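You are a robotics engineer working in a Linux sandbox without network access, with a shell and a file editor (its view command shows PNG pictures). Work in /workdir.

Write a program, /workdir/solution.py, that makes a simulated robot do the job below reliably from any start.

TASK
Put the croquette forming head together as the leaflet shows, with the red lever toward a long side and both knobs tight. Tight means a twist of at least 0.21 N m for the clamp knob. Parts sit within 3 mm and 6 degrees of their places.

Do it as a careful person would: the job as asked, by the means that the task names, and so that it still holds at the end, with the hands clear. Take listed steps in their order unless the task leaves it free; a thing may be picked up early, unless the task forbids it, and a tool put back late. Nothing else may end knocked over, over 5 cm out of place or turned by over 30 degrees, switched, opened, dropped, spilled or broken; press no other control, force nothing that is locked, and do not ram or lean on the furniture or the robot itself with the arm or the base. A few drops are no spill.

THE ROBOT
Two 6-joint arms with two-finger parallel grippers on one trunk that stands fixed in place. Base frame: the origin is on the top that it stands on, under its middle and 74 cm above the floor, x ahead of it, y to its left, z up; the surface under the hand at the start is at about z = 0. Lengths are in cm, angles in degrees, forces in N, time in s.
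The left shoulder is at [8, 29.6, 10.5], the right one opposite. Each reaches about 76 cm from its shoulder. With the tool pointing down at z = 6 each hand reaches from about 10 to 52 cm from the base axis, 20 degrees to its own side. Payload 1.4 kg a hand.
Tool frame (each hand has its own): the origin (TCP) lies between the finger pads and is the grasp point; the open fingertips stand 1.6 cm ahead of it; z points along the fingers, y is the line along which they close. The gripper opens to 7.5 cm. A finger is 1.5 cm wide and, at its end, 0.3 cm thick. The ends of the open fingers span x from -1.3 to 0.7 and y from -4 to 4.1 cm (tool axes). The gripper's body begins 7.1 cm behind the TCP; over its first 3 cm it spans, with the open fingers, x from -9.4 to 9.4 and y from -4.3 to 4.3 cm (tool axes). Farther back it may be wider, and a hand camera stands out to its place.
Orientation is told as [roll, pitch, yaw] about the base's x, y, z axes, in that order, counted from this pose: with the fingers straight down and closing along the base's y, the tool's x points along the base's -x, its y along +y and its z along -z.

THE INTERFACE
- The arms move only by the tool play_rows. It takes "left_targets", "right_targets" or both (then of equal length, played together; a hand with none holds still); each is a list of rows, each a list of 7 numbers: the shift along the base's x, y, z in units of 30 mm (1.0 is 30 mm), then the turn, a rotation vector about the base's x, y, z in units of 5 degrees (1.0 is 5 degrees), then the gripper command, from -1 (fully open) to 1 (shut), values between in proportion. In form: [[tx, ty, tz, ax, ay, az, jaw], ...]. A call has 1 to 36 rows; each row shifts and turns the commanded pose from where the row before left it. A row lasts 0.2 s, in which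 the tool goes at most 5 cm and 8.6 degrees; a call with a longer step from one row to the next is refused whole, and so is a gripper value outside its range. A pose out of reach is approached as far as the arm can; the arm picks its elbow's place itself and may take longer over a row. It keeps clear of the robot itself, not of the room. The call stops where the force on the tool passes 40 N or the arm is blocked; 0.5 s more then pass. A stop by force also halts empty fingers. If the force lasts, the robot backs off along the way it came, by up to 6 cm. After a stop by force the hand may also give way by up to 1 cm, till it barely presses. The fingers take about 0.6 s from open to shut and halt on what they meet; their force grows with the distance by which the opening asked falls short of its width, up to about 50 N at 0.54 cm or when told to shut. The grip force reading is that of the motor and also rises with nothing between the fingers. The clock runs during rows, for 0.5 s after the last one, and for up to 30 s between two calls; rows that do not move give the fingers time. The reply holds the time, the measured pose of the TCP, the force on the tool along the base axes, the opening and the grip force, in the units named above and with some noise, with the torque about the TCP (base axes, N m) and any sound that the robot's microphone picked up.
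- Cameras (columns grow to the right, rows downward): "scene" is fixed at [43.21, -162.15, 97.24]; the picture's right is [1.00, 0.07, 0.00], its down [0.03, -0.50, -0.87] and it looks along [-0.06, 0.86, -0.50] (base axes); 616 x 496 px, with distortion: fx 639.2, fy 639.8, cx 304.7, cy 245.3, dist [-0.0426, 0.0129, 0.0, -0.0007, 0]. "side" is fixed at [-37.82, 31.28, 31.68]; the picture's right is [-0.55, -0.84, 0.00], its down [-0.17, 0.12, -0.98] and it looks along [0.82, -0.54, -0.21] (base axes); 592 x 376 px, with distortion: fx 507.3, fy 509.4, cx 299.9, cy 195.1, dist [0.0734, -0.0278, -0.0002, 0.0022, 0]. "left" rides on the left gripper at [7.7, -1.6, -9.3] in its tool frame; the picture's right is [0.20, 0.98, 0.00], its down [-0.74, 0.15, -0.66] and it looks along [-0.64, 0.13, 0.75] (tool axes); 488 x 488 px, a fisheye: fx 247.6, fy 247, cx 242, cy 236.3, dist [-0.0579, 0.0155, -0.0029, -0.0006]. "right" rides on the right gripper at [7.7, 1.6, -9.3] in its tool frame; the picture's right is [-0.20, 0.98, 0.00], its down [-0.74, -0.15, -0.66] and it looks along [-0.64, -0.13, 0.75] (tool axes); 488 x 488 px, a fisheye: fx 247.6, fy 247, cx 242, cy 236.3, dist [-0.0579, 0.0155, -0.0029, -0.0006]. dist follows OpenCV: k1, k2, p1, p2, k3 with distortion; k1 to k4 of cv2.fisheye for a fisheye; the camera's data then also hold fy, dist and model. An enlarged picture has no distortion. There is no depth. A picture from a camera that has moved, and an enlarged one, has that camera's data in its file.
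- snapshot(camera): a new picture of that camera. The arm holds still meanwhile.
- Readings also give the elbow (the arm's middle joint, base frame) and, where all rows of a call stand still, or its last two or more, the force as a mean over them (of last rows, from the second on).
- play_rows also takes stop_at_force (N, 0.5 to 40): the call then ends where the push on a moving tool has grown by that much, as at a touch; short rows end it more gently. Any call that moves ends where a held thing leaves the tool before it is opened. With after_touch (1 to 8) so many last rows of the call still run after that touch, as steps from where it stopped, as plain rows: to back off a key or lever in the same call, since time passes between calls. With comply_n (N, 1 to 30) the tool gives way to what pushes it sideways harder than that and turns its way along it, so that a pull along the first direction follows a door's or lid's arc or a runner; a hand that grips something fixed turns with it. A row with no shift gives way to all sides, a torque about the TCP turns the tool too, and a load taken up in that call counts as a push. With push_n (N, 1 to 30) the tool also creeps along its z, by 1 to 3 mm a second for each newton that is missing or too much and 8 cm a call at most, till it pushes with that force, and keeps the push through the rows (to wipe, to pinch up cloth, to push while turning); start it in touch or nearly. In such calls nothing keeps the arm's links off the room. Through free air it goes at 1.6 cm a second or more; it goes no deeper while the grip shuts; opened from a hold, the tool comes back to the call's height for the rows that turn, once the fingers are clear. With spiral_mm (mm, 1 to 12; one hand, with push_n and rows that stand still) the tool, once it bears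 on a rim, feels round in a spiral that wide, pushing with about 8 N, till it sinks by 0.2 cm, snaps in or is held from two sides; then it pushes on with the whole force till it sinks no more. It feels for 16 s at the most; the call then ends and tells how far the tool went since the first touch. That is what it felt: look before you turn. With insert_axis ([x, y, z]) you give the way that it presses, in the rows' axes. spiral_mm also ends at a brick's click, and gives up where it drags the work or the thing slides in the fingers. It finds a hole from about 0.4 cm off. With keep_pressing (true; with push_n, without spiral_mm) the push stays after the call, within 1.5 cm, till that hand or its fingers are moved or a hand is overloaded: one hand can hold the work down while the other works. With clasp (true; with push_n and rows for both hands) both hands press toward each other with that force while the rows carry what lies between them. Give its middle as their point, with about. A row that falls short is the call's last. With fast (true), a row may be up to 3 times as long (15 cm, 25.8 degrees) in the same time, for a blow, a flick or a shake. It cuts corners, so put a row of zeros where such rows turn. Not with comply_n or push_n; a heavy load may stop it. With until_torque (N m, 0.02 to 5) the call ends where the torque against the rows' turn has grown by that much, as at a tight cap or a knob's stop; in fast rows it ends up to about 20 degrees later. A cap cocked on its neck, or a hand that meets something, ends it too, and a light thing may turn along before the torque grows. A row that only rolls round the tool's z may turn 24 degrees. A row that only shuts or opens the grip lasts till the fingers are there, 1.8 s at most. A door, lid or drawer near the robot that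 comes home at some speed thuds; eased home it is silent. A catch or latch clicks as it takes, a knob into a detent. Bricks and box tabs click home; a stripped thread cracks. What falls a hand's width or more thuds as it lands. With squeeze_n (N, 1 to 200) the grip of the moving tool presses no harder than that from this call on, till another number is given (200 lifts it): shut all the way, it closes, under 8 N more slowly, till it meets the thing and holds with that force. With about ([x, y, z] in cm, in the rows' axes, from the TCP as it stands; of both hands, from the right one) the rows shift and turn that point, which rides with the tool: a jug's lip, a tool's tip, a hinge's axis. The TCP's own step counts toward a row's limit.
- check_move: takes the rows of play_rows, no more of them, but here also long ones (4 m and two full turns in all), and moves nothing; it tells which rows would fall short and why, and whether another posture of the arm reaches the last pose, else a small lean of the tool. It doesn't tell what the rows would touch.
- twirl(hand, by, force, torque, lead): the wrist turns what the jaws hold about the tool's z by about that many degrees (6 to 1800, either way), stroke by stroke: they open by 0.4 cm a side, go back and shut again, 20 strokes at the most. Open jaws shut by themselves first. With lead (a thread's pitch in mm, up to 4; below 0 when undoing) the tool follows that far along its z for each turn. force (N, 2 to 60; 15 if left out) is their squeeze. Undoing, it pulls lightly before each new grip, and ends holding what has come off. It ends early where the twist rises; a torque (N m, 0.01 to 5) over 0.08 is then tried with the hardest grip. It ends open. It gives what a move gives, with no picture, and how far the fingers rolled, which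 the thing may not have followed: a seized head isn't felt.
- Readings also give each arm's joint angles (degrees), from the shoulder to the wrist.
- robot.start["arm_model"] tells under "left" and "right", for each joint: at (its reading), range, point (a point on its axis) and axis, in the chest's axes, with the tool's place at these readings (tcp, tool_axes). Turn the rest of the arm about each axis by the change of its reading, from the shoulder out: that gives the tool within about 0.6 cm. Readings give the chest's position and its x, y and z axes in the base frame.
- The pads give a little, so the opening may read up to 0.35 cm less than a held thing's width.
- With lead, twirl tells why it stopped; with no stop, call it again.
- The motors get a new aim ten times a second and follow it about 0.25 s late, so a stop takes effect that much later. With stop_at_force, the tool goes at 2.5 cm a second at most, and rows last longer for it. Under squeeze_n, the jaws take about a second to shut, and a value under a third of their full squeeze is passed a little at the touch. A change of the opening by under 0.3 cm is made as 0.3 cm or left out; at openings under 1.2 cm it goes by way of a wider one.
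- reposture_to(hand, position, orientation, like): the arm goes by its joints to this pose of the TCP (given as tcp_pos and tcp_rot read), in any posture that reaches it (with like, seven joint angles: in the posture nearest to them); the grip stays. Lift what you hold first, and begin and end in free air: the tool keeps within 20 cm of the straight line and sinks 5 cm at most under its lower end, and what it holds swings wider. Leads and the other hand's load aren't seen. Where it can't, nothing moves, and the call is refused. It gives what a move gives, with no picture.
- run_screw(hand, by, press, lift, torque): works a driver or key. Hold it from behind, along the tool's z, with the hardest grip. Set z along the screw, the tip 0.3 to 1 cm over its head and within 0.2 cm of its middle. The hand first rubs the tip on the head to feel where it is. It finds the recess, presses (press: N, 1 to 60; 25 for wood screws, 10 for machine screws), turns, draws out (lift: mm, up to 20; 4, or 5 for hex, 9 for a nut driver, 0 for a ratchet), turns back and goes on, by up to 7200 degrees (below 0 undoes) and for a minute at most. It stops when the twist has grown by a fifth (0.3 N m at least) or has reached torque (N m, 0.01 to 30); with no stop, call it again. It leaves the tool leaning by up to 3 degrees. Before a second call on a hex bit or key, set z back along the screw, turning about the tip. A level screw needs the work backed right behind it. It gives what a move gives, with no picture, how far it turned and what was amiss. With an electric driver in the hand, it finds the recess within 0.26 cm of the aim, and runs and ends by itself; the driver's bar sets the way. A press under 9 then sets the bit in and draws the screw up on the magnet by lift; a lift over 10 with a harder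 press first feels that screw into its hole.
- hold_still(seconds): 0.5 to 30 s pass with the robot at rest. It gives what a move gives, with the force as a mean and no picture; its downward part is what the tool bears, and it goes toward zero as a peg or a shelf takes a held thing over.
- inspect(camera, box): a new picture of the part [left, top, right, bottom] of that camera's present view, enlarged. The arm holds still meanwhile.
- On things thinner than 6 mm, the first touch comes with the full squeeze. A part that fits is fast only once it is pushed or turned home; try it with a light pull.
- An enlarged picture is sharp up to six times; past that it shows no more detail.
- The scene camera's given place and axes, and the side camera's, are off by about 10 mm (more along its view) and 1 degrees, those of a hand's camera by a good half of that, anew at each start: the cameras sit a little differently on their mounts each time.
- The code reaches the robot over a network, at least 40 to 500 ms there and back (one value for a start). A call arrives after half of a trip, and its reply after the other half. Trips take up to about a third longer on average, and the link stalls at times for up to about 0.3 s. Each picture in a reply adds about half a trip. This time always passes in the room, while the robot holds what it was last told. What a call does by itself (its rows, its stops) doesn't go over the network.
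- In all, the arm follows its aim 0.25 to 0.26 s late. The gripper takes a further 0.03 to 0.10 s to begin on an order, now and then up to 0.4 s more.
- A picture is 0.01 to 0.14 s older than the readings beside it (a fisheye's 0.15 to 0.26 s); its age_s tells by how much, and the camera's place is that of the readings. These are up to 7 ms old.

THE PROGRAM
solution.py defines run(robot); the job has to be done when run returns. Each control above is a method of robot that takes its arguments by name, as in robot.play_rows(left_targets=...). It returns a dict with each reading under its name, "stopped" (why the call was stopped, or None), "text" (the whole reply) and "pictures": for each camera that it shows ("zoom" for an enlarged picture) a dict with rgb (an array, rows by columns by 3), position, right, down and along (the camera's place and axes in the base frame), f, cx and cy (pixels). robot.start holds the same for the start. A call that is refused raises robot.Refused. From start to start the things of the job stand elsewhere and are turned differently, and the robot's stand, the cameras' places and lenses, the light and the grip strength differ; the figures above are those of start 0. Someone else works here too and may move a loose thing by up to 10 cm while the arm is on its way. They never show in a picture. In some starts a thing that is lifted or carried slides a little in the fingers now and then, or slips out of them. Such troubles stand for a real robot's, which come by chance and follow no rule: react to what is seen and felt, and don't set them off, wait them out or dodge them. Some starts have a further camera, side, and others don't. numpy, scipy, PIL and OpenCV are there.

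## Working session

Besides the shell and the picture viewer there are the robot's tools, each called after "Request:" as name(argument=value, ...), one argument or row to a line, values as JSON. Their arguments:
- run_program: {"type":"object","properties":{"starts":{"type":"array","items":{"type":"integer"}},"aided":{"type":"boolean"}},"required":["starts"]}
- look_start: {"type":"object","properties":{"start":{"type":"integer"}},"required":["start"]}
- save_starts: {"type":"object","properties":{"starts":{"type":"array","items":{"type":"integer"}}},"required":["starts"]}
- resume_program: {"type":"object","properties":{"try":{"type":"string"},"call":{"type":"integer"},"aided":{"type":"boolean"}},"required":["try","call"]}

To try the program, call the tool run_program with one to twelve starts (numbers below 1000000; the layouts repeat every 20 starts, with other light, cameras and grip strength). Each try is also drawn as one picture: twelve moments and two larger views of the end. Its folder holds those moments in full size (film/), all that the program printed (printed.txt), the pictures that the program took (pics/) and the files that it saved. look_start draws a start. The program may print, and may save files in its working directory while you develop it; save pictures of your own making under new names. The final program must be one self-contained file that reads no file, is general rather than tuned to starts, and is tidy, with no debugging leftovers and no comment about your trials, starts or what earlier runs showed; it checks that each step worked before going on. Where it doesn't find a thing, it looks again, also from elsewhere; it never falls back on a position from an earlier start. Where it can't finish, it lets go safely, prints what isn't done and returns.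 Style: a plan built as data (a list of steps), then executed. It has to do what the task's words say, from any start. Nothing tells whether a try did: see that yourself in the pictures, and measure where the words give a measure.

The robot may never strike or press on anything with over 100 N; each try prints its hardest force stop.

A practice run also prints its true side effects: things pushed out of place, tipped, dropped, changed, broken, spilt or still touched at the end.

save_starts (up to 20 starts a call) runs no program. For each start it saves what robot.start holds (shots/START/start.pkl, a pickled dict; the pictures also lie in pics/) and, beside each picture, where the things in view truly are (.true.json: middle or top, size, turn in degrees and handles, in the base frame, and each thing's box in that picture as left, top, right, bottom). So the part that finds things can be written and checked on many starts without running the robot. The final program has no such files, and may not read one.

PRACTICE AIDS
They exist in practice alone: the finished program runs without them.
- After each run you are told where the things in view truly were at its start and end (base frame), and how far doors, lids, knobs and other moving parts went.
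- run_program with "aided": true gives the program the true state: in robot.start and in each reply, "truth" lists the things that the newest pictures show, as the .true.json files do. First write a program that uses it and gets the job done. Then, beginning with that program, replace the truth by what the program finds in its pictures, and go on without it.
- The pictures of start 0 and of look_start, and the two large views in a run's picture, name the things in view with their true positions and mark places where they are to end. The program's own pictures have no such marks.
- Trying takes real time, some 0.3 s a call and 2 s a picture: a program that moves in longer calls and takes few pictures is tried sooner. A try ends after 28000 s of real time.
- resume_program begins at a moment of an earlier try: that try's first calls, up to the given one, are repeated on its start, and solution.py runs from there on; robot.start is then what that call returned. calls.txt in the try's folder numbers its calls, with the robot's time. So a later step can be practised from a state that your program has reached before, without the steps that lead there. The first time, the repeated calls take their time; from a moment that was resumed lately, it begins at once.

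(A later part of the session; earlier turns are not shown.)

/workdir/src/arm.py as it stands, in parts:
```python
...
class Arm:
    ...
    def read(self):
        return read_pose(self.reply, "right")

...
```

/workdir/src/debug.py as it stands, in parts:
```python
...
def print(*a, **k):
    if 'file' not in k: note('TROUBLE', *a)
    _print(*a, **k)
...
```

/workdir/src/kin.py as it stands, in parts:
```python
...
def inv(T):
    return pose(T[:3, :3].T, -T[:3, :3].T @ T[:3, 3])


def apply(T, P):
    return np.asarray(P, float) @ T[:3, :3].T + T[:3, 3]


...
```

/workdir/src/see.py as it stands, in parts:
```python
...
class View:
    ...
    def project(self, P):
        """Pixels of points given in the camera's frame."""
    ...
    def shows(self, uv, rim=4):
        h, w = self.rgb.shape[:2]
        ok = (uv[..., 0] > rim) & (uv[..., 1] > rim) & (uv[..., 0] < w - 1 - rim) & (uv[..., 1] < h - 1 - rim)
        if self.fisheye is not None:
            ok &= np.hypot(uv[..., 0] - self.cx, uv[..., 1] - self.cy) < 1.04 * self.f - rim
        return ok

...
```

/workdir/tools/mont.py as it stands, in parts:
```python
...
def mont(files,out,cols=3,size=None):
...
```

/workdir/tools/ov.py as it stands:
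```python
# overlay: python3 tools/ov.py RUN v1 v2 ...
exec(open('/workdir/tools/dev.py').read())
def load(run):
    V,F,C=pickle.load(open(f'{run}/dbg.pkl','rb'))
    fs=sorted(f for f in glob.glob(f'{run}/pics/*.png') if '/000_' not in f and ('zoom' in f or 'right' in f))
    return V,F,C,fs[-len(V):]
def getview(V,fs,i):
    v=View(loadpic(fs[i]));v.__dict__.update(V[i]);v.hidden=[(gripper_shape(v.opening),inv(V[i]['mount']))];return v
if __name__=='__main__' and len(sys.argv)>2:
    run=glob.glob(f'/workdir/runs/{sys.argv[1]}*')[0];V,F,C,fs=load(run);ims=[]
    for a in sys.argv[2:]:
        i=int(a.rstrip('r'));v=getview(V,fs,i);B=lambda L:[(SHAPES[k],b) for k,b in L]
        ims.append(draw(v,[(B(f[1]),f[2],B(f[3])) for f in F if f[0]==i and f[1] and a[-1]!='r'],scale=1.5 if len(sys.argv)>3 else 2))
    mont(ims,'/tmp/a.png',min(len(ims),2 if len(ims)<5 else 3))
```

Request:
run_program(
  starts=[60,61,62,64,65,69,70,71,76,88,72,73],
  aided=true,
)

```text
start 60: the program ran to its end; ended at 2162 s after 957 calls; force stops 0; side effects: none; picture: runs/028_start60/film.png
truly, at the start (base frame, cm): forming head plate middle [46.4, -19.6, 3.6], turned -47.0 degrees; iris jaw middle [26.9, -16.0, 1.5], turned -10.0 degrees; iris jaw middle [22.2, 13.5, 1.5], turned -157.0 degrees; iris jaw middle [34.5, -26.8, 1.5], turned -51.0 degrees; iris jaw middle [19.4, -24.0, 1.5], turned -50.0 degrees; iris jaw middle [37.2, -5.9, 1.5], turned -114.0 degrees; iris jaw middle [17.6, 3.3, 1.5], turned 127.0 degrees; drive ring middle [55.5, -37.0, 1.7], turned 128.0 degrees; bridge plate middle [28.1, -36.5, 0.5], turned -54.0 degrees; dough nozzle middle [63.2, -17.0, 1.7], turned -35.0 degrees; filling tube middle [65.5, -22.4, 2.2], turned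 -57.0 degrees; spacer sleeve middle [50.6, -8.5, 1.6], turned -139.0 degrees; spacer sleeve middle [44.9, -33.3, 1.6], turned 29.0 degrees; clamp knob middle [38.4, 5.9, 0.9], turned 59.0 degrees; clamp knob middle [26.8, 1.6, 0.9], turned 175.0 degrees; forming head leaflet middle [56.6, 11.5, 13.3], turned -44.0 degrees
truly, at the end (base frame, cm): forming head plate middle [46.4, -19.6, 3.6], turned -47.0 degrees; iris jaw middle [49.0, -21.3, 3.1], turned -46.0 degrees; iris jaw middle [46.3, -16.5, 3.1], turned 73.0 degrees; iris jaw middle [46.3, -22.8, 3.1], turned -106.0 degrees; iris jaw middle [49.0, -18.1, 3.1], turned 14.0 degrees; iris jaw middle [43.7, -21.2, 3.1], turned -166.0 degrees; iris jaw middle [43.6, -18.1, 3.1], turned 133.0 degrees; drive ring middle [48.0, -18.1, 4.7], turned 134.0 degrees; bridge plate middle [46.4, -19.6, 5.3], turned -47.0 degrees; dough nozzle middle [46.3, -19.7, 6.6], turned 12.0 degrees; filling tube middle [68.2, -17.0, 2.2], turned -11.0 degrees; spacer sleeve middle [41.1, -13.9, 3.2], turned 174.0 degrees; spacer sleeve middle [51.7, -25.4, 3.2], turned 37.0 degrees; clamp knob middle [41.0, -14.0, 6.7], turned 3.0 degrees; clamp knob middle [51.7, -25.3, 6.7], turned 102.0 degrees
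filling tube in the nozzle: the arm stopped (stopped in row 5 (right hand): the held thing left the tool; the commanded pose is now the measured one)
filling tube in the nozzle: the hand cannot get at the tube
filling tube in the nozzle: the hand cannot get at the tube
filling tube in the nozzle: the hand cannot get at the tube
filling tube in the nozzle: the hand cannot get at the tube
filling tube in the nozzle: the tube is not where it was
filling tube in the nozzle: the hand cannot get at the tube
Not done: filling tube in the nozzle
calls 957 time 3487 cpu 256 MB 473

start 61: the program ran to its end; ended at 1826 s after 674 calls; force stops 0; side effects: none; picture: runs/028_start61/film.png
truly, at the start (base frame, cm): forming head plate middle [42.2, -20.5, 3.6], turned -44.0 degrees; iris jaw middle [7.5, -11.6, 1.5], turned 111.0 degrees; iris jaw middle [13.0, -1.9, 1.5], turned 78.0 degrees; iris jaw middle [27.2, 0.6, 1.5], turned 85.0 degrees; iris jaw middle [14.2, -23.8, 1.5], turned 109.0 degrees; iris jaw middle [39.3, -1.2, 1.5], turned -12.0 degrees; iris jaw middle [32.4, 7.3, 1.5], turned -135.0 degrees; drive ring middle [56.6, -32.1, 1.7], turned 131.0 degrees; bridge plate middle [35.1, -42.4, 0.5], turned -44.0 degrees; dough nozzle middle [66.1, -18.2, 1.7], turned -145.0 degrees; filling tube middle [21.9, -22.2, 2.2], turned -55.0 degrees; spacer sleeve middle [49.0, -9.3, 1.6], turned 158.0 degrees; spacer sleeve middle [33.4, -27.0, 1.6], turned 145.0 degrees; clamp knob middle [23.8, -7.9, 0.9], turned -16.0 degrees; clamp knob middle [41.5, -37.3, 0.9], turned -32.0 degrees; forming head leaflet middle [53.6, 9.8, 13.3], turned -45.0 degrees
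truly, at the end (base frame, cm): forming head plate middle [42.2, -20.5, 3.6], turned -44.0 degrees; iris jaw middle [39.4, -19.0, 3.1], turned 136.0 degrees; iris jaw middle [44.9, -21.9, 3.1], turned -44.0 degrees; iris jaw middle [44.8, -18.8, 3.1], turned 17.0 degrees; iris jaw middle [42.0, -17.4, 3.1], turned 75.0 degrees; iris jaw middle [42.3, -23.6, 3.1], turned -103.0 degrees; iris jaw middle [39.5, -22.2, 3.1], turned -164.0 degrees; drive ring middle [43.6, -19.0, 4.7], turned 136.0 degrees; bridge plate middle [42.2, -20.5, 5.3], turned -44.0 degrees; dough nozzle middle [42.2, -20.5, 6.6], turned -136.0 degrees; filling tube middle [42.2, -20.6, 7.5], turned -44.0 degrees; spacer sleeve middle [36.6, -15.0, 3.2], turned 130.0 degrees; spacer sleeve middle [47.8, -25.9, 3.2], turned 147.0 degrees; clamp knob middle [47.8, -25.9, 6.7], turned -87.0 degrees; clamp knob middle [36.6, -15.1, 6.7], turned -17.0 degrees
The forming head is put together.
calls 674 time 2997 cpu 99 MB 461

start 62: the program ran to its end; ended at 1482 s after 674 calls; force stops 0; side effects: none; picture: runs/028_start62/film.png
truly, at the start (base frame, cm): forming head plate middle [38.0, -13.6, 3.6], turned -56.0 degrees; iris jaw middle [19.2, -8.4, 1.5], turned 74.0 degrees; iris jaw middle [24.2, 13.9, 1.5], turned 123.0 degrees; iris jaw middle [20.2, 6.0, 1.5], turned -125.0 degrees; iris jaw middle [12.4, -17.8, 1.5], turned -93.0 degrees; iris jaw middle [34.7, 8.2, 1.5], turned -38.0 degrees; iris jaw middle [27.7, -0.3, 1.5], turned 39.0 degrees; drive ring middle [59.6, -24.7, 1.7], turned 125.0 degrees; bridge plate middle [22.7, -25.8, 0.5], turned 49.0 degrees; dough nozzle middle [66.9, -10.6, 1.7], turned 17.0 degrees; filling tube middle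 [31.8, -27.3, 2.2], turned -80.0 degrees; spacer sleeve middle [40.1, -39.0, 1.6], turned -29.0 degrees; spacer sleeve middle [47.5, -40.7, 1.6], turned -107.0 degrees; clamp knob middle [42.1, 2.6, 0.9], turned -163.0 degrees; clamp knob middle [49.3, -1.3, 0.9], turned 59.0 degrees; forming head leaflet middle [53.9, 15.5, 13.3], turned -46.0 degrees
truly, at the end (base frame, cm): forming head plate middle [37.9, -13.6, 3.6], turned -56.0 degrees; iris jaw middle [40.8, -12.7, 3.1], turned 8.0 degrees; iris jaw middle [38.4, -10.6, 3.1], turned 65.0 degrees; iris jaw middle [35.5, -11.7, 3.1], turned 124.0 degrees; iris jaw middle [35.0, -14.8, 3.1], turned -176.0 degrees; iris jaw middle [37.4, -16.8, 3.1], turned -115.0 degrees; iris jaw middle [40.3, -15.7, 3.1], turned -52.0 degrees; drive ring middle [39.8, -12.6, 4.7], turned 124.0 degrees; bridge plate middle [37.9, -13.6, 5.3], turned -56.0 degrees; dough nozzle middle [37.9, -13.7, 6.6], turned 15.0 degrees; filling tube middle [37.9, -13.8, 7.5], turned -55.0 degrees; spacer sleeve middle [42.4, -20.0, 3.2], turned 5.0 degrees; spacer sleeve middle [33.5, -7.2, 3.2], turned -59.0 degrees; clamp knob middle [42.3, -20.1, 6.7], turned 142.0 degrees; clamp knob middle [33.5, -7.2, 6.7], turned 41.0 degrees
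The forming head is put together.
calls 674 time 3003 cpu 103 MB 477

start 64: the program ran to its end; ended at 1528 s after 658 calls; force stops 0; side effects: none; picture: runs/028_start64/film.png
truly, at the start (base frame, cm): forming head plate middle [45.2, -30.2, 3.6], turned -43.0 degrees; iris jaw middle [29.5, -3.8, 1.5], turned 144.0 degrees; iris jaw middle [35.9, 1.5, 1.5], turned 52.0 degrees; iris jaw middle [25.1, -10.3, 1.5], turned 133.0 degrees; iris jaw middle [28.2, -22.9, 1.5], turned 39.0 degrees; iris jaw middle [33.7, -15.7, 1.5], turned -124.0 degrees; iris jaw middle [42.2, -4.8, 1.5], turned 151.0 degrees; drive ring middle [61.3, -39.9, 1.7], turned 131.0 degrees; bridge plate middle [27.0, -43.6, 0.5], turned 7.0 degrees; dough nozzle middle [61.3, -24.3, 1.7], turned -49.0 degrees; filling tube middle [56.1, -19.1, 2.2], turned -61.0 degrees; spacer sleeve middle [48.4, -44.7, 1.6], turned -179.0 degrees; spacer sleeve middle [41.6, -55.5, 1.6], turned 146.0 degrees; clamp knob middle [23.6, -27.9, 0.9], turned 165.0 degrees; clamp knob middle [46.3, -12.2, 0.9], turned 172.0 degrees; forming head leaflet middle [61.7, 2.1, 13.3], turned -45.0 degrees
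truly, at the end (base frame, cm): forming head plate middle [45.2, -30.2, 3.6], turned -42.0 degrees; iris jaw middle [42.3, -28.8, 3.1], turned 137.0 degrees; iris jaw middle [45.3, -33.3, 3.1], turned -102.0 degrees; iris jaw middle [47.7, -28.4, 3.1], turned 18.0 degrees; iris jaw middle [47.9, -31.5, 3.1], turned -41.0 degrees; iris jaw middle [42.5, -31.9, 3.1], turned -163.0 degrees; iris jaw middle [44.9, -27.0, 3.1], turned 77.0 degrees; drive ring middle [46.7, -28.6, 4.7], turned 137.0 degrees; bridge plate middle [45.2, -30.2, 5.3], turned -43.0 degrees; dough nozzle middle [45.2, -30.2, 6.6], turned -55.0 degrees; filling tube middle [45.2, -30.2, 7.5], turned -78.0 degrees; spacer sleeve middle [51.0, -35.4, 3.2], turned -167.0 degrees; spacer sleeve middle [39.4, -24.9, 3.2], turned -173.0 degrees; clamp knob middle [39.4, -24.9, 6.7], turned 168.0 degrees; clamp knob middle [50.9, -35.4, 6.7], turned 116.0 degrees
bridge on the studs: the arm stopped (stopped in row 4 (right hand): the held thing left the tool; the commanded pose is now the measured one)
The forming head is put together.
calls 658 time 2991 cpu 95 MB 464

start 65: the program ran to its end; ended at 1641 s after 632 calls; force stops 0; side effects: none; picture: runs/028_start65/film.png
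truly, at the start (base frame, cm): forming head plate middle [36.1, -13.5, 3.6], turned -48.0 degrees; iris jaw middle [12.6, -15.3, 1.5], turned 110.0 degrees; iris jaw middle [33.5, 13.3, 1.5], turned -151.0 degrees; iris jaw middle [18.6, -2.1, 1.5], turned 46.0 degrees; iris jaw middle [25.9, 6.0, 1.5], turned 35.0 degrees; iris jaw middle [10.9, 12.6, 1.5], turned -18.0 degrees; iris jaw middle [50.3, -4.0, 1.5], turned -133.0 degrees; drive ring middle [51.0, -23.6, 1.7], turned 137.0 degrees; bridge plate middle [30.3, -38.6, 0.5], turned 147.0 degrees; dough nozzle middle [58.2, -13.4, 1.7], turned 174.0 degrees; filling tube middle [56.5, -6.8, 2.2], turned 28.0 degrees; spacer sleeve middle [61.0, -25.8, 1.6], turned 93.0 degrees; spacer sleeve middle [20.7, -13.1, 1.6], turned -107.0 degrees; clamp knob middle [24.1, -17.3, 0.9], turned 156.0 degrees; clamp knob middle [44.0, 0.5, 0.9], turned 142.0 degrees; forming head leaflet middle [53.6, 16.9, 13.3], turned -45.0 degrees
truly, at the end (base frame, cm): forming head plate middle [36.0, -13.5, 3.6], turned -48.0 degrees; iris jaw middle [33.5, -11.9, 3.1], turned 132.0 degrees; iris jaw middle [36.2, -10.4, 3.1], turned 72.0 degrees; iris jaw middle [38.7, -15.2, 3.1], turned -48.0 degrees; iris jaw middle [35.9, -16.7, 3.1], turned -108.0 degrees; iris jaw middle [33.3, -15.1, 3.1], turned -169.0 degrees; iris jaw middle [38.8, -12.1, 3.1], turned 13.0 degrees; drive ring middle [37.8, -12.1, 4.7], turned 131.0 degrees; bridge plate middle [36.0, -13.6, 5.3], turned 132.0 degrees; dough nozzle middle [36.1, -13.6, 6.6], turned -174.0 degrees; filling tube middle [36.1, -13.6, 7.5], turned 28.0 degrees; spacer sleeve middle [30.9, -7.7, 3.2], turned 123.0 degrees; spacer sleeve middle [41.3, -19.4, 3.2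], turned -156.0 degrees; clamp knob middle [41.2, -19.4, 6.7], turned 113.0 degrees; clamp knob middle [30.9, -7.7, 6.7], turned 126.0 degrees
second knob on its stud: the knob is not where it was
The forming head is put together.
calls 632 time 2988 cpu 96 MB 473

start 69: the program ran to its end; ended at 1966 s after 937 calls; force stops 0; side effects: none; picture: runs/028_start69/film.png
truly, at the start (base frame, cm): forming head plate middle [42.0, -12.5, 3.6], turned -34.0 degrees; iris jaw middle [15.9, -20.0, 1.5], turned -102.0 degrees; iris jaw middle [18.8, 1.5, 1.5], turned 92.0 degrees; iris jaw middle [42.3, 7.1, 1.5], turned -127.0 degrees; iris jaw middle [9.2, -11.9, 1.5], turned 85.0 degrees; iris jaw middle [28.1, 7.5, 1.5], turned -60.0 degrees; iris jaw middle [21.8, -10.0, 1.5], turned 38.0 degrees; drive ring middle [54.8, -24.8, 1.7], turned 135.0 degrees; bridge plate middle [30.5, -21.7, 0.5], turned -42.0 degrees; dough nozzle middle [61.0, -11.3, 1.7], turned 92.0 degrees; filling tube middle [50.6, -2.7, 2.2], turned -109.0 degrees; spacer sleeve middle [43.4, -32.2, 1.6], turned 106.0 degrees; spacer sleeve middle [50.2, -35.0, 1.6], turned 38.0 degrees; clamp knob middle [27.1, 18.9, 0.9], turned 167.0 degrees; clamp knob middle [24.3, -26.2, 0.9], turned -179.0 degrees; forming head leaflet middle [53.6, 16.9, 13.3], turned -45.0 degrees
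truly, at the end (base frame, cm): forming head plate middle [46.4, -16.0, 3.6], turned -15.0 degrees; iris jaw middle [43.3, -16.1, 3.1], turned 166.0 degrees; iris jaw middle [47.9, -13.2, 3.1], turned 45.0 degrees; iris jaw middle [44.7, -13.4, 3.1], turned 106.0 degrees; iris jaw middle [49.5, -15.9, 3.1], turned -15.0 degrees; iris jaw middle [44.9, -18.7, 3.1], turned -133.0 degrees; iris jaw middle [48.0, -18.6, 3.1], turned -74.0 degrees; drive ring middle [47.0, -13.9, 4.7], turned 166.0 degrees; bridge plate middle [46.4, -16.0, 5.3], turned -15.0 degrees; dough nozzle middle [46.3, -16.1, 6.6], turned 150.0 degrees; filling tube middle [46.4, -16.1, 7.5], turned -128.0 degrees; spacer sleeve middle [54.0, -18.0, 3.2], turned 121.0 degrees; spacer sleeve middle [38.9, -14.0, 3.2], turned 72.0 degrees; clamp knob middle [54.0, -18.0, 6.7], turned 85.0 degrees; clamp knob middle [38.9, -14.1, 6.7], turned 169.0 degrees
jaw 5 on its pin: the jaw has slid too far in the fingers
jaw 5 on its pin: the jaw is not where it was
jaw 5 on its pin: the jaw does not go on
bridge on the studs: the arm stopped (stopped in row 4 (right hand): the held thing left the tool; the commanded pose is now the measured one)
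nozzle in the bridge: the nozzle is not in the hand as it should be
The forming head is put together.
calls 937 time 3373 cpu 138 MB 487

start 70: the program ran to its end; ended at 1568 s after 648 calls; force stops 0; side effects: none; picture: runs/028_start70/film.png
truly, at the start (base frame, cm): forming head plate middle [39.2, -14.3, 3.6], turned -43.0 degrees; iris jaw middle [12.9, -13.9, 1.5], turned -173.0 degrees; iris jaw middle [19.8, 17.9, 1.5], turned 43.0 degrees; iris jaw middle [16.2, -4.8, 1.5], turned -137.0 degrees; iris jaw middle [26.8, -4.1, 1.5], turned 29.0 degrees; iris jaw middle [42.3, 4.0, 1.5], turned -37.0 degrees; iris jaw middle [29.9, 6.4, 1.5], turned 161.0 degrees; drive ring middle [60.8, -19.9, 1.7], turned 145.0 degrees; bridge plate middle [31.8, -26.4, 0.5], turned -42.0 degrees; dough nozzle middle [47.3, -28.7, 1.7], turned -104.0 degrees; filling tube middle [47.7, -5.0, 2.2], turned 50.0 degrees; spacer sleeve middle [55.6, -32.5, 1.6], turned -150.0 degrees; spacer sleeve middle [27.1, -43.1, 1.6], turned 157.0 degrees; clamp knob middle [54.4, -8.3, 0.9], turned -73.0 degrees; clamp knob middle [33.6, 14.6, 0.9], turned -49.0 degrees; forming head leaflet middle [54.5, 15.8, 13.3], turned -45.0 degrees
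truly, at the end (base frame, cm): forming head plate middle [39.2, -14.3, 3.6], turned -43.0 degrees; iris jaw middle [36.4, -12.9, 3.1], turned 137.0 degrees; iris jaw middle [41.8, -12.5, 3.1], turned 17.0 degrees; iris jaw middle [39.0, -11.1, 3.1], turned 76.0 degrees; iris jaw middle [39.4, -17.4, 3.1], turned -103.0 degrees; iris jaw middle [42.0, -15.7, 3.1], turned -43.0 degrees; iris jaw middle [36.6, -16.0, 3.1], turned -163.0 degrees; drive ring middle [40.7, -12.6, 4.7], turned 137.0 degrees; bridge plate middle [39.1, -14.2, 5.3], turned -43.0 degrees; dough nozzle middle [39.1, -14.2, 6.6], turned -78.0 degrees; filling tube middle [39.1, -14.2, 7.5], turned 46.0 degrees; spacer sleeve middle [33.6, -8.9, 3.2], turned -109.0 degrees; spacer sleeve middle [44.9, -19.7, 3.2], turned -163.0 degrees; clamp knob middle [44.9, -19.6, 6.7], turned -111.0 degrees; clamp knob middle [33.5, -9.0, 6.7], turned -100.0 degrees
bridge on the studs: the bridge does not sit right
The forming head is put together.
calls 648 time 2927 cpu 94 MB 476

start 71: the program ran to its end; ended at 1447 s after 606 calls; force stops 0; side effects: none; picture: runs/028_start71/film.png
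truly, at the start (base frame, cm): forming head plate middle [40.6, -12.2, 3.6], turned -44.0 degrees; iris jaw middle [18.8, -4.4, 1.5], turned -154.0 degrees; iris jaw middle [50.5, -2.2, 1.5], turned -33.0 degrees; iris jaw middle [15.4, -18.4, 1.5], turned -92.0 degrees; iris jaw middle [16.2, 13.0, 1.5], turned -90.0 degrees; iris jaw middle [28.5, -0.9, 1.5], turned -151.0 degrees; iris jaw middle [26.0, 9.3, 1.5], turned 12.0 degrees; drive ring middle [56.7, -25.8, 1.7], turned 129.0 degrees; bridge plate middle [31.1, -18.8, 0.5], turned -43.0 degrees; dough nozzle middle [35.6, -39.5, 1.7], turned -131.0 degrees; filling tube middle [41.4, 2.4, 2.2], turned -105.0 degrees; spacer sleeve middle [44.3, -31.5, 1.6], turned -84.0 degrees; spacer sleeve middle [23.3, -32.8, 1.6], turned 107.0 degrees; clamp knob middle [28.8, -36.5, 0.9], turned 93.0 degrees; clamp knob middle [58.4, -9.1, 0.9], turned 10.0 degrees; forming head leaflet middle [54.2, 15.4, 13.3], turned -45.0 degrees
truly, at the end (base frame, cm): forming head plate middle [40.5, -12.2, 3.6], turned -44.0 degrees; iris jaw middle [37.8, -10.8, 3.1], turned 137.0 degrees; iris jaw middle [43.1, -10.5, 3.1], turned 16.0 degrees; iris jaw middle [43.3, -13.6, 3.1], turned -43.0 degrees; iris jaw middle [37.9, -13.9, 3.1], turned -163.0 degrees; iris jaw middle [40.4, -9.1, 3.1], turned 76.0 degrees; iris jaw middle [40.7, -15.4, 3.1], turned -103.0 degrees; drive ring middle [42.0, -10.6, 4.7], turned 137.0 degrees; bridge plate middle [40.5, -12.2, 5.3], turned -44.0 degrees; dough nozzle middle [40.5, -12.3, 6.6], turned -90.0 degrees; filling tube middle [40.5, -12.3, 7.5], turned -123.0 degrees; spacer sleeve middle [46.2, -17.6, 3.2], turned -77.0 degrees; spacer sleeve middle [34.9, -6.8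, 3.2], turned -173.0 degrees; clamp knob middle [46.2, -17.6, 6.7], turned 99.0 degrees; clamp knob middle [34.9, -6.8, 6.7], turned 3.0 degrees
The forming head is put together.
calls 606 time 2996 cpu 94 MB 473

start 76: the program ran to its end; ended at 2767 s after 1041 calls; force stops 0; side effects: none; picture: runs/028_start76/film.png
truly, at the start (base frame, cm): forming head plate middle [40.2, -13.9, 3.6], turned -56.0 degrees; iris jaw middle [22.9, 20.8, 1.5], turned 160.0 degrees; iris jaw middle [12.4, -4.1, 1.5], turned -13.0 degrees; iris jaw middle [20.3, 0.6, 1.5], turned 136.0 degrees; iris jaw middle [9.5, 4.8, 1.5], turned -46.0 degrees; iris jaw middle [36.4, 9.6, 1.5], turned -3.0 degrees; iris jaw middle [23.3, 9.3, 1.5], turned -138.0 degrees; drive ring middle [55.1, -26.9, 1.7], turned 138.0 degrees; bridge plate middle [34.9, -37.1, 0.5], turned -17.0 degrees; dough nozzle middle [60.7, -10.2, 1.7], turned -95.0 degrees; filling tube middle [47.8, 2.1, 2.2], turned 97.0 degrees; spacer sleeve middle [24.5, -18.5, 1.6], turned 46.0 degrees; spacer sleeve middle [65.2, -5.5, 1.6], turned 10.0 degrees; clamp knob middle [19.1, -9.3, 0.9], turned 110.0 degrees; clamp knob middle [19.2, -23.5, 0.9], turned 50.0 degrees; forming head leaflet middle [50.6, 20.1, 13.3], turned -46.0 degrees
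truly, at the end (base frame, cm): forming head plate middle [40.2, -13.9, 3.6], turned -56.0 degrees; iris jaw middle [40.6, -10.8, 3.1], turned 64.0 degrees; iris jaw middle [39.6, -17.0, 3.1], turned -115.0 degrees; iris jaw middle [37.7, -11.8, 3.1], turned 124.0 degrees; iris jaw middle [43.1, -12.7, 3.1], turned 4.0 degrees; iris jaw middle [42.6, -15.9, 3.1], turned -55.0 degrees; iris jaw middle [37.2, -14.9, 3.1], turned -175.0 degrees; drive ring middle [41.9, -12.7, 4.7], turned 124.0 degrees; bridge plate middle [40.2, -13.9, 5.3], turned -56.0 degrees; dough nozzle middle [40.1, -13.9, 6.6], turned -91.0 degrees; filling tube middle [44.1, 7.8, 2.2], turned -33.0 degrees; spacer sleeve middle [44.6, -20.3, 3.2], turned 44.0 degrees; spacer sleeve middle [35.8, -7.4, 3.2], turned 1.0 degrees; clamp knob middle [44.5, -20.3, 6.7], turned 38.0 degrees; clamp knob middle [35.8, -7.4, 6.7], turned 78.0 degrees
filling tube in the nozzle: the arm stopped (stopped in row 5 (right hand): the held thing left the tool; the commanded pose is now the measured one)
filling tube in the nozzle: no tube was found
filling tube in the nozzle: no tube was found
filling tube in the nozzle: no tube was found
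filling tube in the nozzle: no tube was found
filling tube in the nozzle: no tube was found
filling tube in the nozzle: no tube was found
Not done: filling tube in the nozzle
calls 1041 time 3995 cpu 300 MB 474

start 88: the program ran to its end; ended at 1772 s after 817 calls; force stops 0; side effects: none; picture: runs/028_start88/film.png
truly, at the start (base frame, cm): forming head plate middle [50.6, -18.7, 3.6], turned -42.0 degrees; iris jaw middle [17.2, -24.8, 1.5], turned 140.0 degrees; iris jaw middle [34.8, -9.6, 1.5], turned 39.0 degrees; iris jaw middle [25.0, -15.6, 1.5], turned -21.0 degrees; iris jaw middle [29.5, 13.4, 1.5], turned 167.0 degrees; iris jaw middle [44.5, -0.1, 1.5], turned 165.0 degrees; iris jaw middle [35.8, 4.0, 1.5], turned 114.0 degrees; drive ring middle [62.6, -31.8, 1.7], turned 141.0 degrees; bridge plate middle [39.9, -29.1, 0.5], turned -40.0 degrees; dough nozzle middle [51.1, -41.0, 1.7], turned 78.0 degrees; filling tube middle [20.7, -6.3, 2.2], turned 62.0 degrees; spacer sleeve middle [38.3, -47.2, 1.6], turned -98.0 degrees; spacer sleeve middle [51.2, -48.6, 1.6], turned -25.0 degrees; clamp knob middle [38.4, -39.1, 0.9], turned -1.0 degrees; clamp knob middle [74.1, -19.7, 0.9], turned 152.0 degrees; forming head leaflet middle [58.6, 10.2, 13.3], turned -44.0 degrees
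truly, at the end (base frame, cm): forming head plate middle [50.6, -18.7, 3.6], turned -42.0 degrees; iris jaw middle [50.3, -15.5, 3.1], turned 77.0 degrees; iris jaw middle [50.8, -21.8, 3.1], turned -101.0 degrees; iris jaw middle [48.0, -20.4, 3.1], turned -162.0 degrees; iris jaw middle [53.3, -20.0, 3.1], turned -40.0 degrees; iris jaw middle [53.1, -16.9, 3.1], turned 18.0 degrees; iris jaw middle [47.7, -17.3, 3.1], turned 137.0 degrees; drive ring middle [51.9, -17.2, 4.7], turned 138.0 degrees; bridge plate middle [50.6, -18.7, 5.3], turned -42.0 degrees; dough nozzle middle [50.6, -18.6, 6.6], turned 103.0 degrees; filling tube middle [50.6, -18.6, 7.5], turned 16.0 degrees; spacer sleeve middle [56.4, -23.8, 3.2], turned -61.0 degrees; spacer sleeve middle [44.8, -13.5, 3.2], turned 23.0 degrees; clamp knob middle [56.4, -23.9, 6.7], turned -2.0 degrees; clamp knob middle [44.8, -13.5, 6.7], turned 167.0 degrees
The forming head is put together.
calls 817 time 3155 cpu 123 MB 476

start 72: the program ran to its end; ended at 1453 s after 627 calls; force stops 0; side effects: none; picture: runs/028_start72/film.png
truly, at the start (base frame, cm): forming head plate middle [41.8, -20.0, 3.6], turned -45.0 degrees; iris jaw middle [30.3, 1.9, 1.5], turned 44.0 degrees; iris jaw middle [25.0, -12.2, 1.5], turned 91.0 degrees; iris jaw middle [20.7, -19.0, 1.5], turned -142.0 degrees; iris jaw middle [41.1, -3.2, 1.5], turned -35.0 degrees; iris jaw middle [15.1, -6.9, 1.5], turned 177.0 degrees; iris jaw middle [17.7, 7.3, 1.5], turned -16.0 degrees; drive ring middle [52.1, -36.0, 1.7], turned 119.0 degrees; bridge plate middle [23.9, -34.6, 0.5], turned 64.0 degrees; dough nozzle middle [64.4, -15.8, 1.7], turned -82.0 degrees; filling tube middle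 [7.3, -4.1, 2.2], turned 38.0 degrees; spacer sleeve middle [34.1, -38.3, 1.6], turned -156.0 degrees; spacer sleeve middle [27.3, -42.8, 1.6], turned -140.0 degrees; clamp knob middle [47.3, -7.9, 0.9], turned 46.0 degrees; clamp knob middle [56.4, -14.1, 0.9], turned -155.0 degrees; forming head leaflet middle [48.5, 13.3, 13.3], turned -48.0 degrees
truly, at the end (base frame, cm): forming head plate middle [41.7, -20.0, 3.6], turned -45.0 degrees; iris jaw middle [44.5, -21.4, 3.1], turned -44.0 degrees; iris jaw middle [44.4, -18.3, 3.1], turned 15.0 degrees; iris jaw middle [41.6, -16.8, 3.1], turned 75.0 degrees; iris jaw middle [41.8, -23.1, 3.1], turned -104.0 degrees; iris jaw middle [39.0, -18.5, 3.1], turned 135.0 degrees; iris jaw middle [39.1, -21.7, 3.1], turned -165.0 degrees; drive ring middle [43.2, -18.5, 4.7], turned 135.0 degrees; bridge plate middle [41.7, -20.0, 5.3], turned -45.0 degrees; dough nozzle middle [41.7, -20.0, 6.6], turned -89.0 degrees; filling tube middle [41.6, -20.0, 7.5], turned 109.0 degrees; spacer sleeve middle [36.2, -14.4, 3.2], turned -117.0 degrees; spacer sleeve middle [47.3, -25.4, 3.2], turned -115.0 degrees; clamp knob middle [36.2, -14.5, 6.7], turned 3.0 degrees; clamp knob middle [47.3, -25.4, 6.7], turned 170.0 degrees
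The forming head is put together.
calls 627 time 2671 cpu 96 MB 476

start 73: the program ran to its end; ended at 1618 s after 651 calls; force stops 0; side effects: none; picture: runs/028_start73/film.png
truly, at the start (base frame, cm): forming head plate middle [39.8, -14.0, 3.6], turned -48.0 degrees; iris jaw middle [14.8, 3.9, 1.5], turned -151.0 degrees; iris jaw middle [9.0, -7.9, 1.5], turned 54.0 degrees; iris jaw middle [26.7, -1.3, 1.5], turned 72.0 degrees; iris jaw middle [35.9, 4.7, 1.5], turned -52.0 degrees; iris jaw middle [52.0, -6.6, 1.5], turned 122.0 degrees; iris jaw middle [29.1, 15.9, 1.5], turned -75.0 degrees; drive ring middle [58.9, -20.5, 1.7], turned -40.0 degrees; bridge plate middle [25.4, -30.2, 0.5], turned -26.0 degrees; dough nozzle middle [47.4, -32.9, 1.7], turned -33.0 degrees; filling tube middle [15.6, 15.8, 2.2], turned 165.0 degrees; spacer sleeve middle [31.6, -45.4, 1.6], turned -66.0 degrees; spacer sleeve middle [53.1, -30.3, 1.6], turned 110.0 degrees; clamp knob middle [49.3, 0.3, 0.9], turned 43.0 degrees; clamp knob middle [43.8, 2.6, 0.9], turned 112.0 degrees; forming head leaflet middle [54.3, 16.5, 13.3], turned -45.0 degrees
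truly, at the end (base frame, cm): forming head plate middle [39.7, -14.0, 3.6], turned -48.0 degrees; iris jaw middle [37.0, -12.5, 3.1], turned 132.0 degrees; iris jaw middle [42.4, -12.6, 3.1], turned 12.0 degrees; iris jaw middle [42.4, -15.7, 3.1], turned -47.0 degrees; iris jaw middle [39.7, -17.2, 3.1], turned -106.0 degrees; iris jaw middle [39.8, -11.0, 3.1], turned 72.0 degrees; iris jaw middle [37.0, -15.6, 3.1], turned -168.0 degrees; drive ring middle [41.4, -12.6, 4.7], turned 133.0 degrees; bridge plate middle [39.7, -14.0, 5.3], turned -48.0 degrees; dough nozzle middle [39.7, -14.1, 6.6], turned -1.0 degrees; filling tube middle [39.7, -14.1, 7.5], turned 112.0 degrees; spacer sleeve middle [45.0, -19.8, 3.2], turned -36.0 degrees; spacer sleeve middle [34.5, -8.3, 3.2], turned 146.0 degrees; clamp knob middle [34.5, -8.3, 6.7], turned 19.0 degrees; clamp knob middle [45.0, -19.8, 6.7], turned 64.0 degrees
The forming head is put together.
calls 651 time 2967 cpu 103 MB 458
```

```bash
cd /workdir; for s in 60 76; do echo == $s; sed -n '/STEP 15/,$p' runs/028_start$s/log.txt | grep -v "   fit" | cut -c1-200 | head -60; done
```

```text
== 60
 648 2864 STEP 15 filling tube in the nozzle 
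 648 2874   pick tube cost 1.5 az/r [ 6.58 59.98] q [  0.  54.  51.  39.  58. -35.] lean 45
 653 2886    settle [-0.01 -0.07  0.14  0.03 -0.2  -0.03] [1.4 0.5 0.3] q [  0.  54.  45.  45.  58. -35.] cmd-q [ 0.2  0.7 -1.   0.2  0.   0.5]
 656 2889    lower [-0.07 -0.05  0.04 -0.05  0.23 -0.24] [ 1.6 -0.4  0.1]
 658 2892 TEXT ['stopped in row 5 (right hand): the held thing left the tool; the commanded pose is now the measured one']
 658 2892 STOPPED stopped in row 5 (right hand): the held thing left the tool; the commanded pose is now the [65.05, -23.18, 7.93] w 0.0
 658 2892 TROUBLE filling tube in the nozzle: the arm stopped (stopped in row 5 (right hand): the held thing left the tool; the commanded pose is now the measured one)
 658 2892 STEP 15 filling tube in the nozzle AGAIN
 659 2893   FORGET tube [ 65.5  -23.14   2.54]
 664 2900 REPLATE [ 0.05 -0.02  0.    0.    0.   -0.09]
 664 2900 SEARCH [ 64.99 -23.83   7.77]
 698 2974   part tube [ 70.97 -16.81] 22
 698 2974 SEARCHED []
 698 2975   FORGET tube [ 70.97 -16.81   1.07]
 698 2975 TROUBLE filling tube in the nozzle: the hand cannot get at the tube
 698 2975 STEP 15 filling tube in the nozzle AGAIN
 702 2987 REPLATE [0.07 0.03 0.   0.   0.   0.03]
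 702 2987 SEARCH [25.87 10.3  12.1 ]
 736 3046 SEARCHED ['tube']
 736 3046 SEARCH [ 46.19 -20.21   0.  ]
 768 3111   part tube [ 71.3  -17.18] 9
 768 3111 SEARCHED []
 768 3112   FORGET tube [ 71.3  -17.18   1.07]
 768 3112 TROUBLE filling tube in the nozzle: the hand cannot get at the tube
 768 3112 STEP 15 filling tube in the nozzle AGAIN
 772 3122 REPLATE [-0.02 -0.05  0.    0.    0.    0.01]
 772 3122 SEARCH [16.82 13.57 11.93]
 806 3180   part tube [ 70.98 -16.65] 18
 806 3180 SEARCHED []
 806 3182   FORGET tube [ 70.98 -16.65   1.07]
 806 3182 TROUBLE filling tube in the nozzle: the hand cannot get at the tube
 806 3182 STEP 15 filling tube in the nozzle AGAIN
 810 3192 REPLATE [-0.    0.05  0.    0.    0.    0.  ]
 810 3192 SEARCH [25.74 10.26 11.66]
 844 3255 SEARCHED ['tube']
 844 3255 SEARCH [ 46.21 -20.22   0.  ]
 876 3317   part tube [ 71.19 -17.19] 7
 876 3317 SEARCHED []
 876 3318   FORGET tube [ 71.19 -17.19   1.07]
 876 3318 TROUBLE filling tube in the nozzle: the hand cannot get at the tube
 876 3318 STEP 15 filling tube in the nozzle AGAIN
 880 3328 REPLATE [-0.04 -0.06  0.    0.    0.    0.03]
 880 3328 SEARCH [17.   13.48 11.96]
 914 3392   part tube [ 68.35 -18.1 ] 0
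 914 3392 SEARCHED []
 914 3399   pick tube cost 2.1 az/r [10.82 63.48] q [11. 55. 52. 28. 88.  1.] lean 45
 917 3408   FORGET tube [ 68.35 -18.1    2.2 ]
 917 3408 TROUBLE filling tube in the nozzle: the tube is not where it was
 917 3408 STEP 15 filling tube in the nozzle AGAIN
 922 3415 REPLATE [ 0.02  0.07  0.    0.    0.   -0.03]
 922 3415 SEARCH [ 65.51 -18.57   9.6 ]
 956 3478   part tube [ 72.12 -17.51] 7
 956 3478 SEARCHED []
 956 3480   FORGET tube [ 72.12 -17.51   1.07]
 956 3480 TROUBLE filling tube in the nozzle: the hand cannot get at the tube
 957 3487 TROUBLE Not done: filling tube in the nozzle
 957 3487 TROUBLE calls 957 time 3487 cpu 256 MB 473
== 76
 603 3032 STEP 15 filling tube in the nozzle 
 603 3033   pick tube cost 0.8 az/r [38.99 51.92] q [39. 42. 65. 42. 90.  1.] lean 26
 608 3042    settle [-0.03  0.02 -0.1  -0.12  0.01 -0.05] [ 1.1  1.5 -0.3] q [39. 41. 61. 47. 91.  2.] cmd-q [ 0.   0.1 -0.4  0.1  0.   0.5]
 611 3046    lower [-0.01  0.05 -0.17  0.03 -0.18 -0.21] [ 0.6 -0.1  0.6]
 614 3051 TEXT ['stopped in row 5 (right hand): the held thing left the tool; the commanded pose is now the measured one']
 614 3051 STOPPED stopped in row 5 (right hand): the held thing left the tool; the commanded pose is now the [46.44, 2.46, 9.21] w 0.0
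 614 3051 TROUBLE filling tube in the nozzle: the arm stopped (stopped in row 5 (right hand): the held thing left the tool; the commanded pose is now the measured one)
 614 3051 STEP 15 filling tube in the nozzle AGAIN
 615 3051   FORGET tube [46.28  2.55  2.57]
 620 3060 REPLATE [ 0.17 -0.39  0.    0.    0.   -0.7 ]
 620 3060 SEARCH [45.04  1.4   8.7 ]
 654 3138 SEARCHED ['tube']
 654 3138 SEARCH [ 38.72 -13.25   0.  ]
 688 3211 SEARCHED ['tube']
 688 3211 TROUBLE filling tube in the nozzle: no tube was found
 688 3211 STEP 15 filling tube in the nozzle AGAIN
 692 3222 REPLATE [-0.06  0.09  0.    0.    0.    1.28]
 692 3222 SEARCH [21.54 12.33 11.79]
 724 3288 SEARCHED ['tube']
 724 3288 SEARCH [ 38.67 -13.35   0.  ]
 758 3365 SEARCHED ['tube']
 758 3365 TROUBLE filling tube in the nozzle: no tube was found
 758 3365 STEP 15 filling tube in the nozzle AGAIN
 762 3377 REPLATE [-0.05  0.01  0.    0.    0.   -0.79]
 762 3377 SEARCH [25.88 10.39 11.69]
 796 3449 SEARCHED ['tube']
 796 3449 SEARCH [ 38.7 -13.4   0. ]
 828 3520 SEARCHED ['tube']
 828 3520 TROUBLE filling tube in the nozzle: no tube was found
 828 3520 STEP 15 filling tube in the nozzle AGAIN
 832 3531 REPLATE [ 0.05 -0.13  0.    0.    0.    0.47]
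 832 3531 SEARCH [17.2  13.71 11.76]
 866 3601 SEARCHED ['tube']
 866 3601 SEARCH [ 38.77 -13.29   0.  ]
 900 3676 SEARCHED ['tube']
 900 3676 TROUBLE filling tube in the nozzle: no tube was found
 900 3676 STEP 15 filling tube in the nozzle AGAIN
 904 3686 REPLATE [0.04 0.16 0.   0.   0.   0.43]
 904 3686 SEARCH [21.73 12.3  11.81]
 936 3750 SEARCHED ['tube']
 936 3750 SEARCH [ 38.62 -13.34   0.  ]
 970 3825 SEARCHED ['tube']
 970 3825 TROUBLE filling tube in the nozzle: no tube was found
 970 3825 STEP 15 filling tube in the nozzle AGAIN
 974 3837 REPLATE [-0.07  0.13  0.    0.    0.   -0.46]
 974 3837 SEARCH [25.96 10.4  11.73]
1008 3909 SEARCHED ['tube']
1008 3909 SEARCH [ 38.55 -13.48   0.  ]
1040 3987 SEARCHED ['tube']
1040 3987 TROUBLE filling tube in the nozzle: no tube was found
1041 3995 TROUBLE Not done: filling tube in the nozzle
1041 3995 TROUBLE calls 1041 time 3995 cpu 300 MB 474
```

View /workdir/runs/028_start76/film.png

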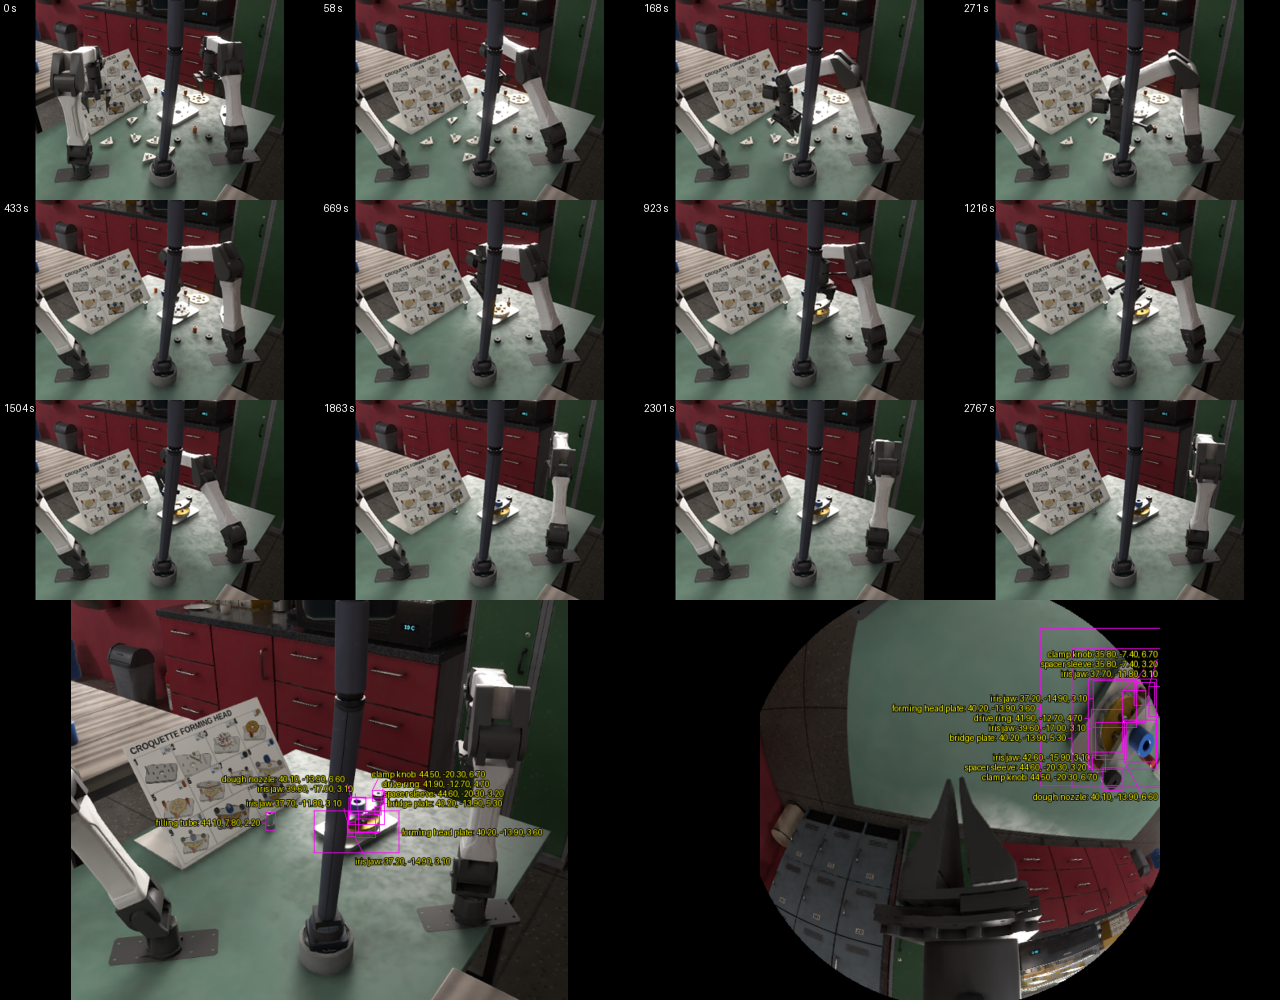

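```bash
cd /workdir; cat > tools/t27.py <<'EOF'
# crops around a point in the views from call n on: t27.py RUN n x y
exec(open('/workdir/tools/ov.py').read().split("if __name__")[0])
run=glob.glob(f'/workdir/runs/{sys.argv[1]}*')[0];V,F,C,fs=load(run);n0=int(sys.argv[2]);p=np.array([float(sys.argv[3]),float(sys.argv[4]),2.0])
c=[]
for i,d in enumerate(V):
    if d['n']<n0: continue
    v=getview(V,fs,i);q=apply(inv(v.T),p[None]);uv=v.project(q)[0]
    if v.shows(uv[None],12)[0] and q[0,2]>0: c.append((np.linalg.norm(q),i,uv,v))
c.sort(key=lambda t:t[0]);ims=[]
for dist,i,uv,v in c[:12]:
    h=int(v.fx*7/dist) if hasattr(v,'fx') else 70
    im=Image.fromarray(v.rgb).crop((int(uv[0]-h),int(uv[1]-h),int(uv[0]+h),int(uv[1]+h))).resize((300,300),Image.BICUBIC);ims.append(im);print(i,V[i]['n'],round(dist,1))
mont(ims,'/tmp/a.png',4)
EOF
python3 tools/t27.py 028_start76 615 42.7 8.4; cp /tmp/a.png /tmp/b.png; python3 tools/t27.py 028_start60 659 68.2 -17.6
```

```text
181 622 18.0
182 624 22.4
248 756 23.7
302 864 23.7
354 968 23.8
196 652 23.9
373 1006 24.3
267 794 24.6
319 898 24.7
213 686 24.7
283 826 24.9
389 1038 24.9
324 917 17.1
199 666 24.9
327 924 24.9
212 692 25.3
247 762 25.4
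231 730 25.4
266 800 25.4
285 838 25.5
340 950 25.6
320 908 25.6
301 870 25.7
200 668 28.3
```

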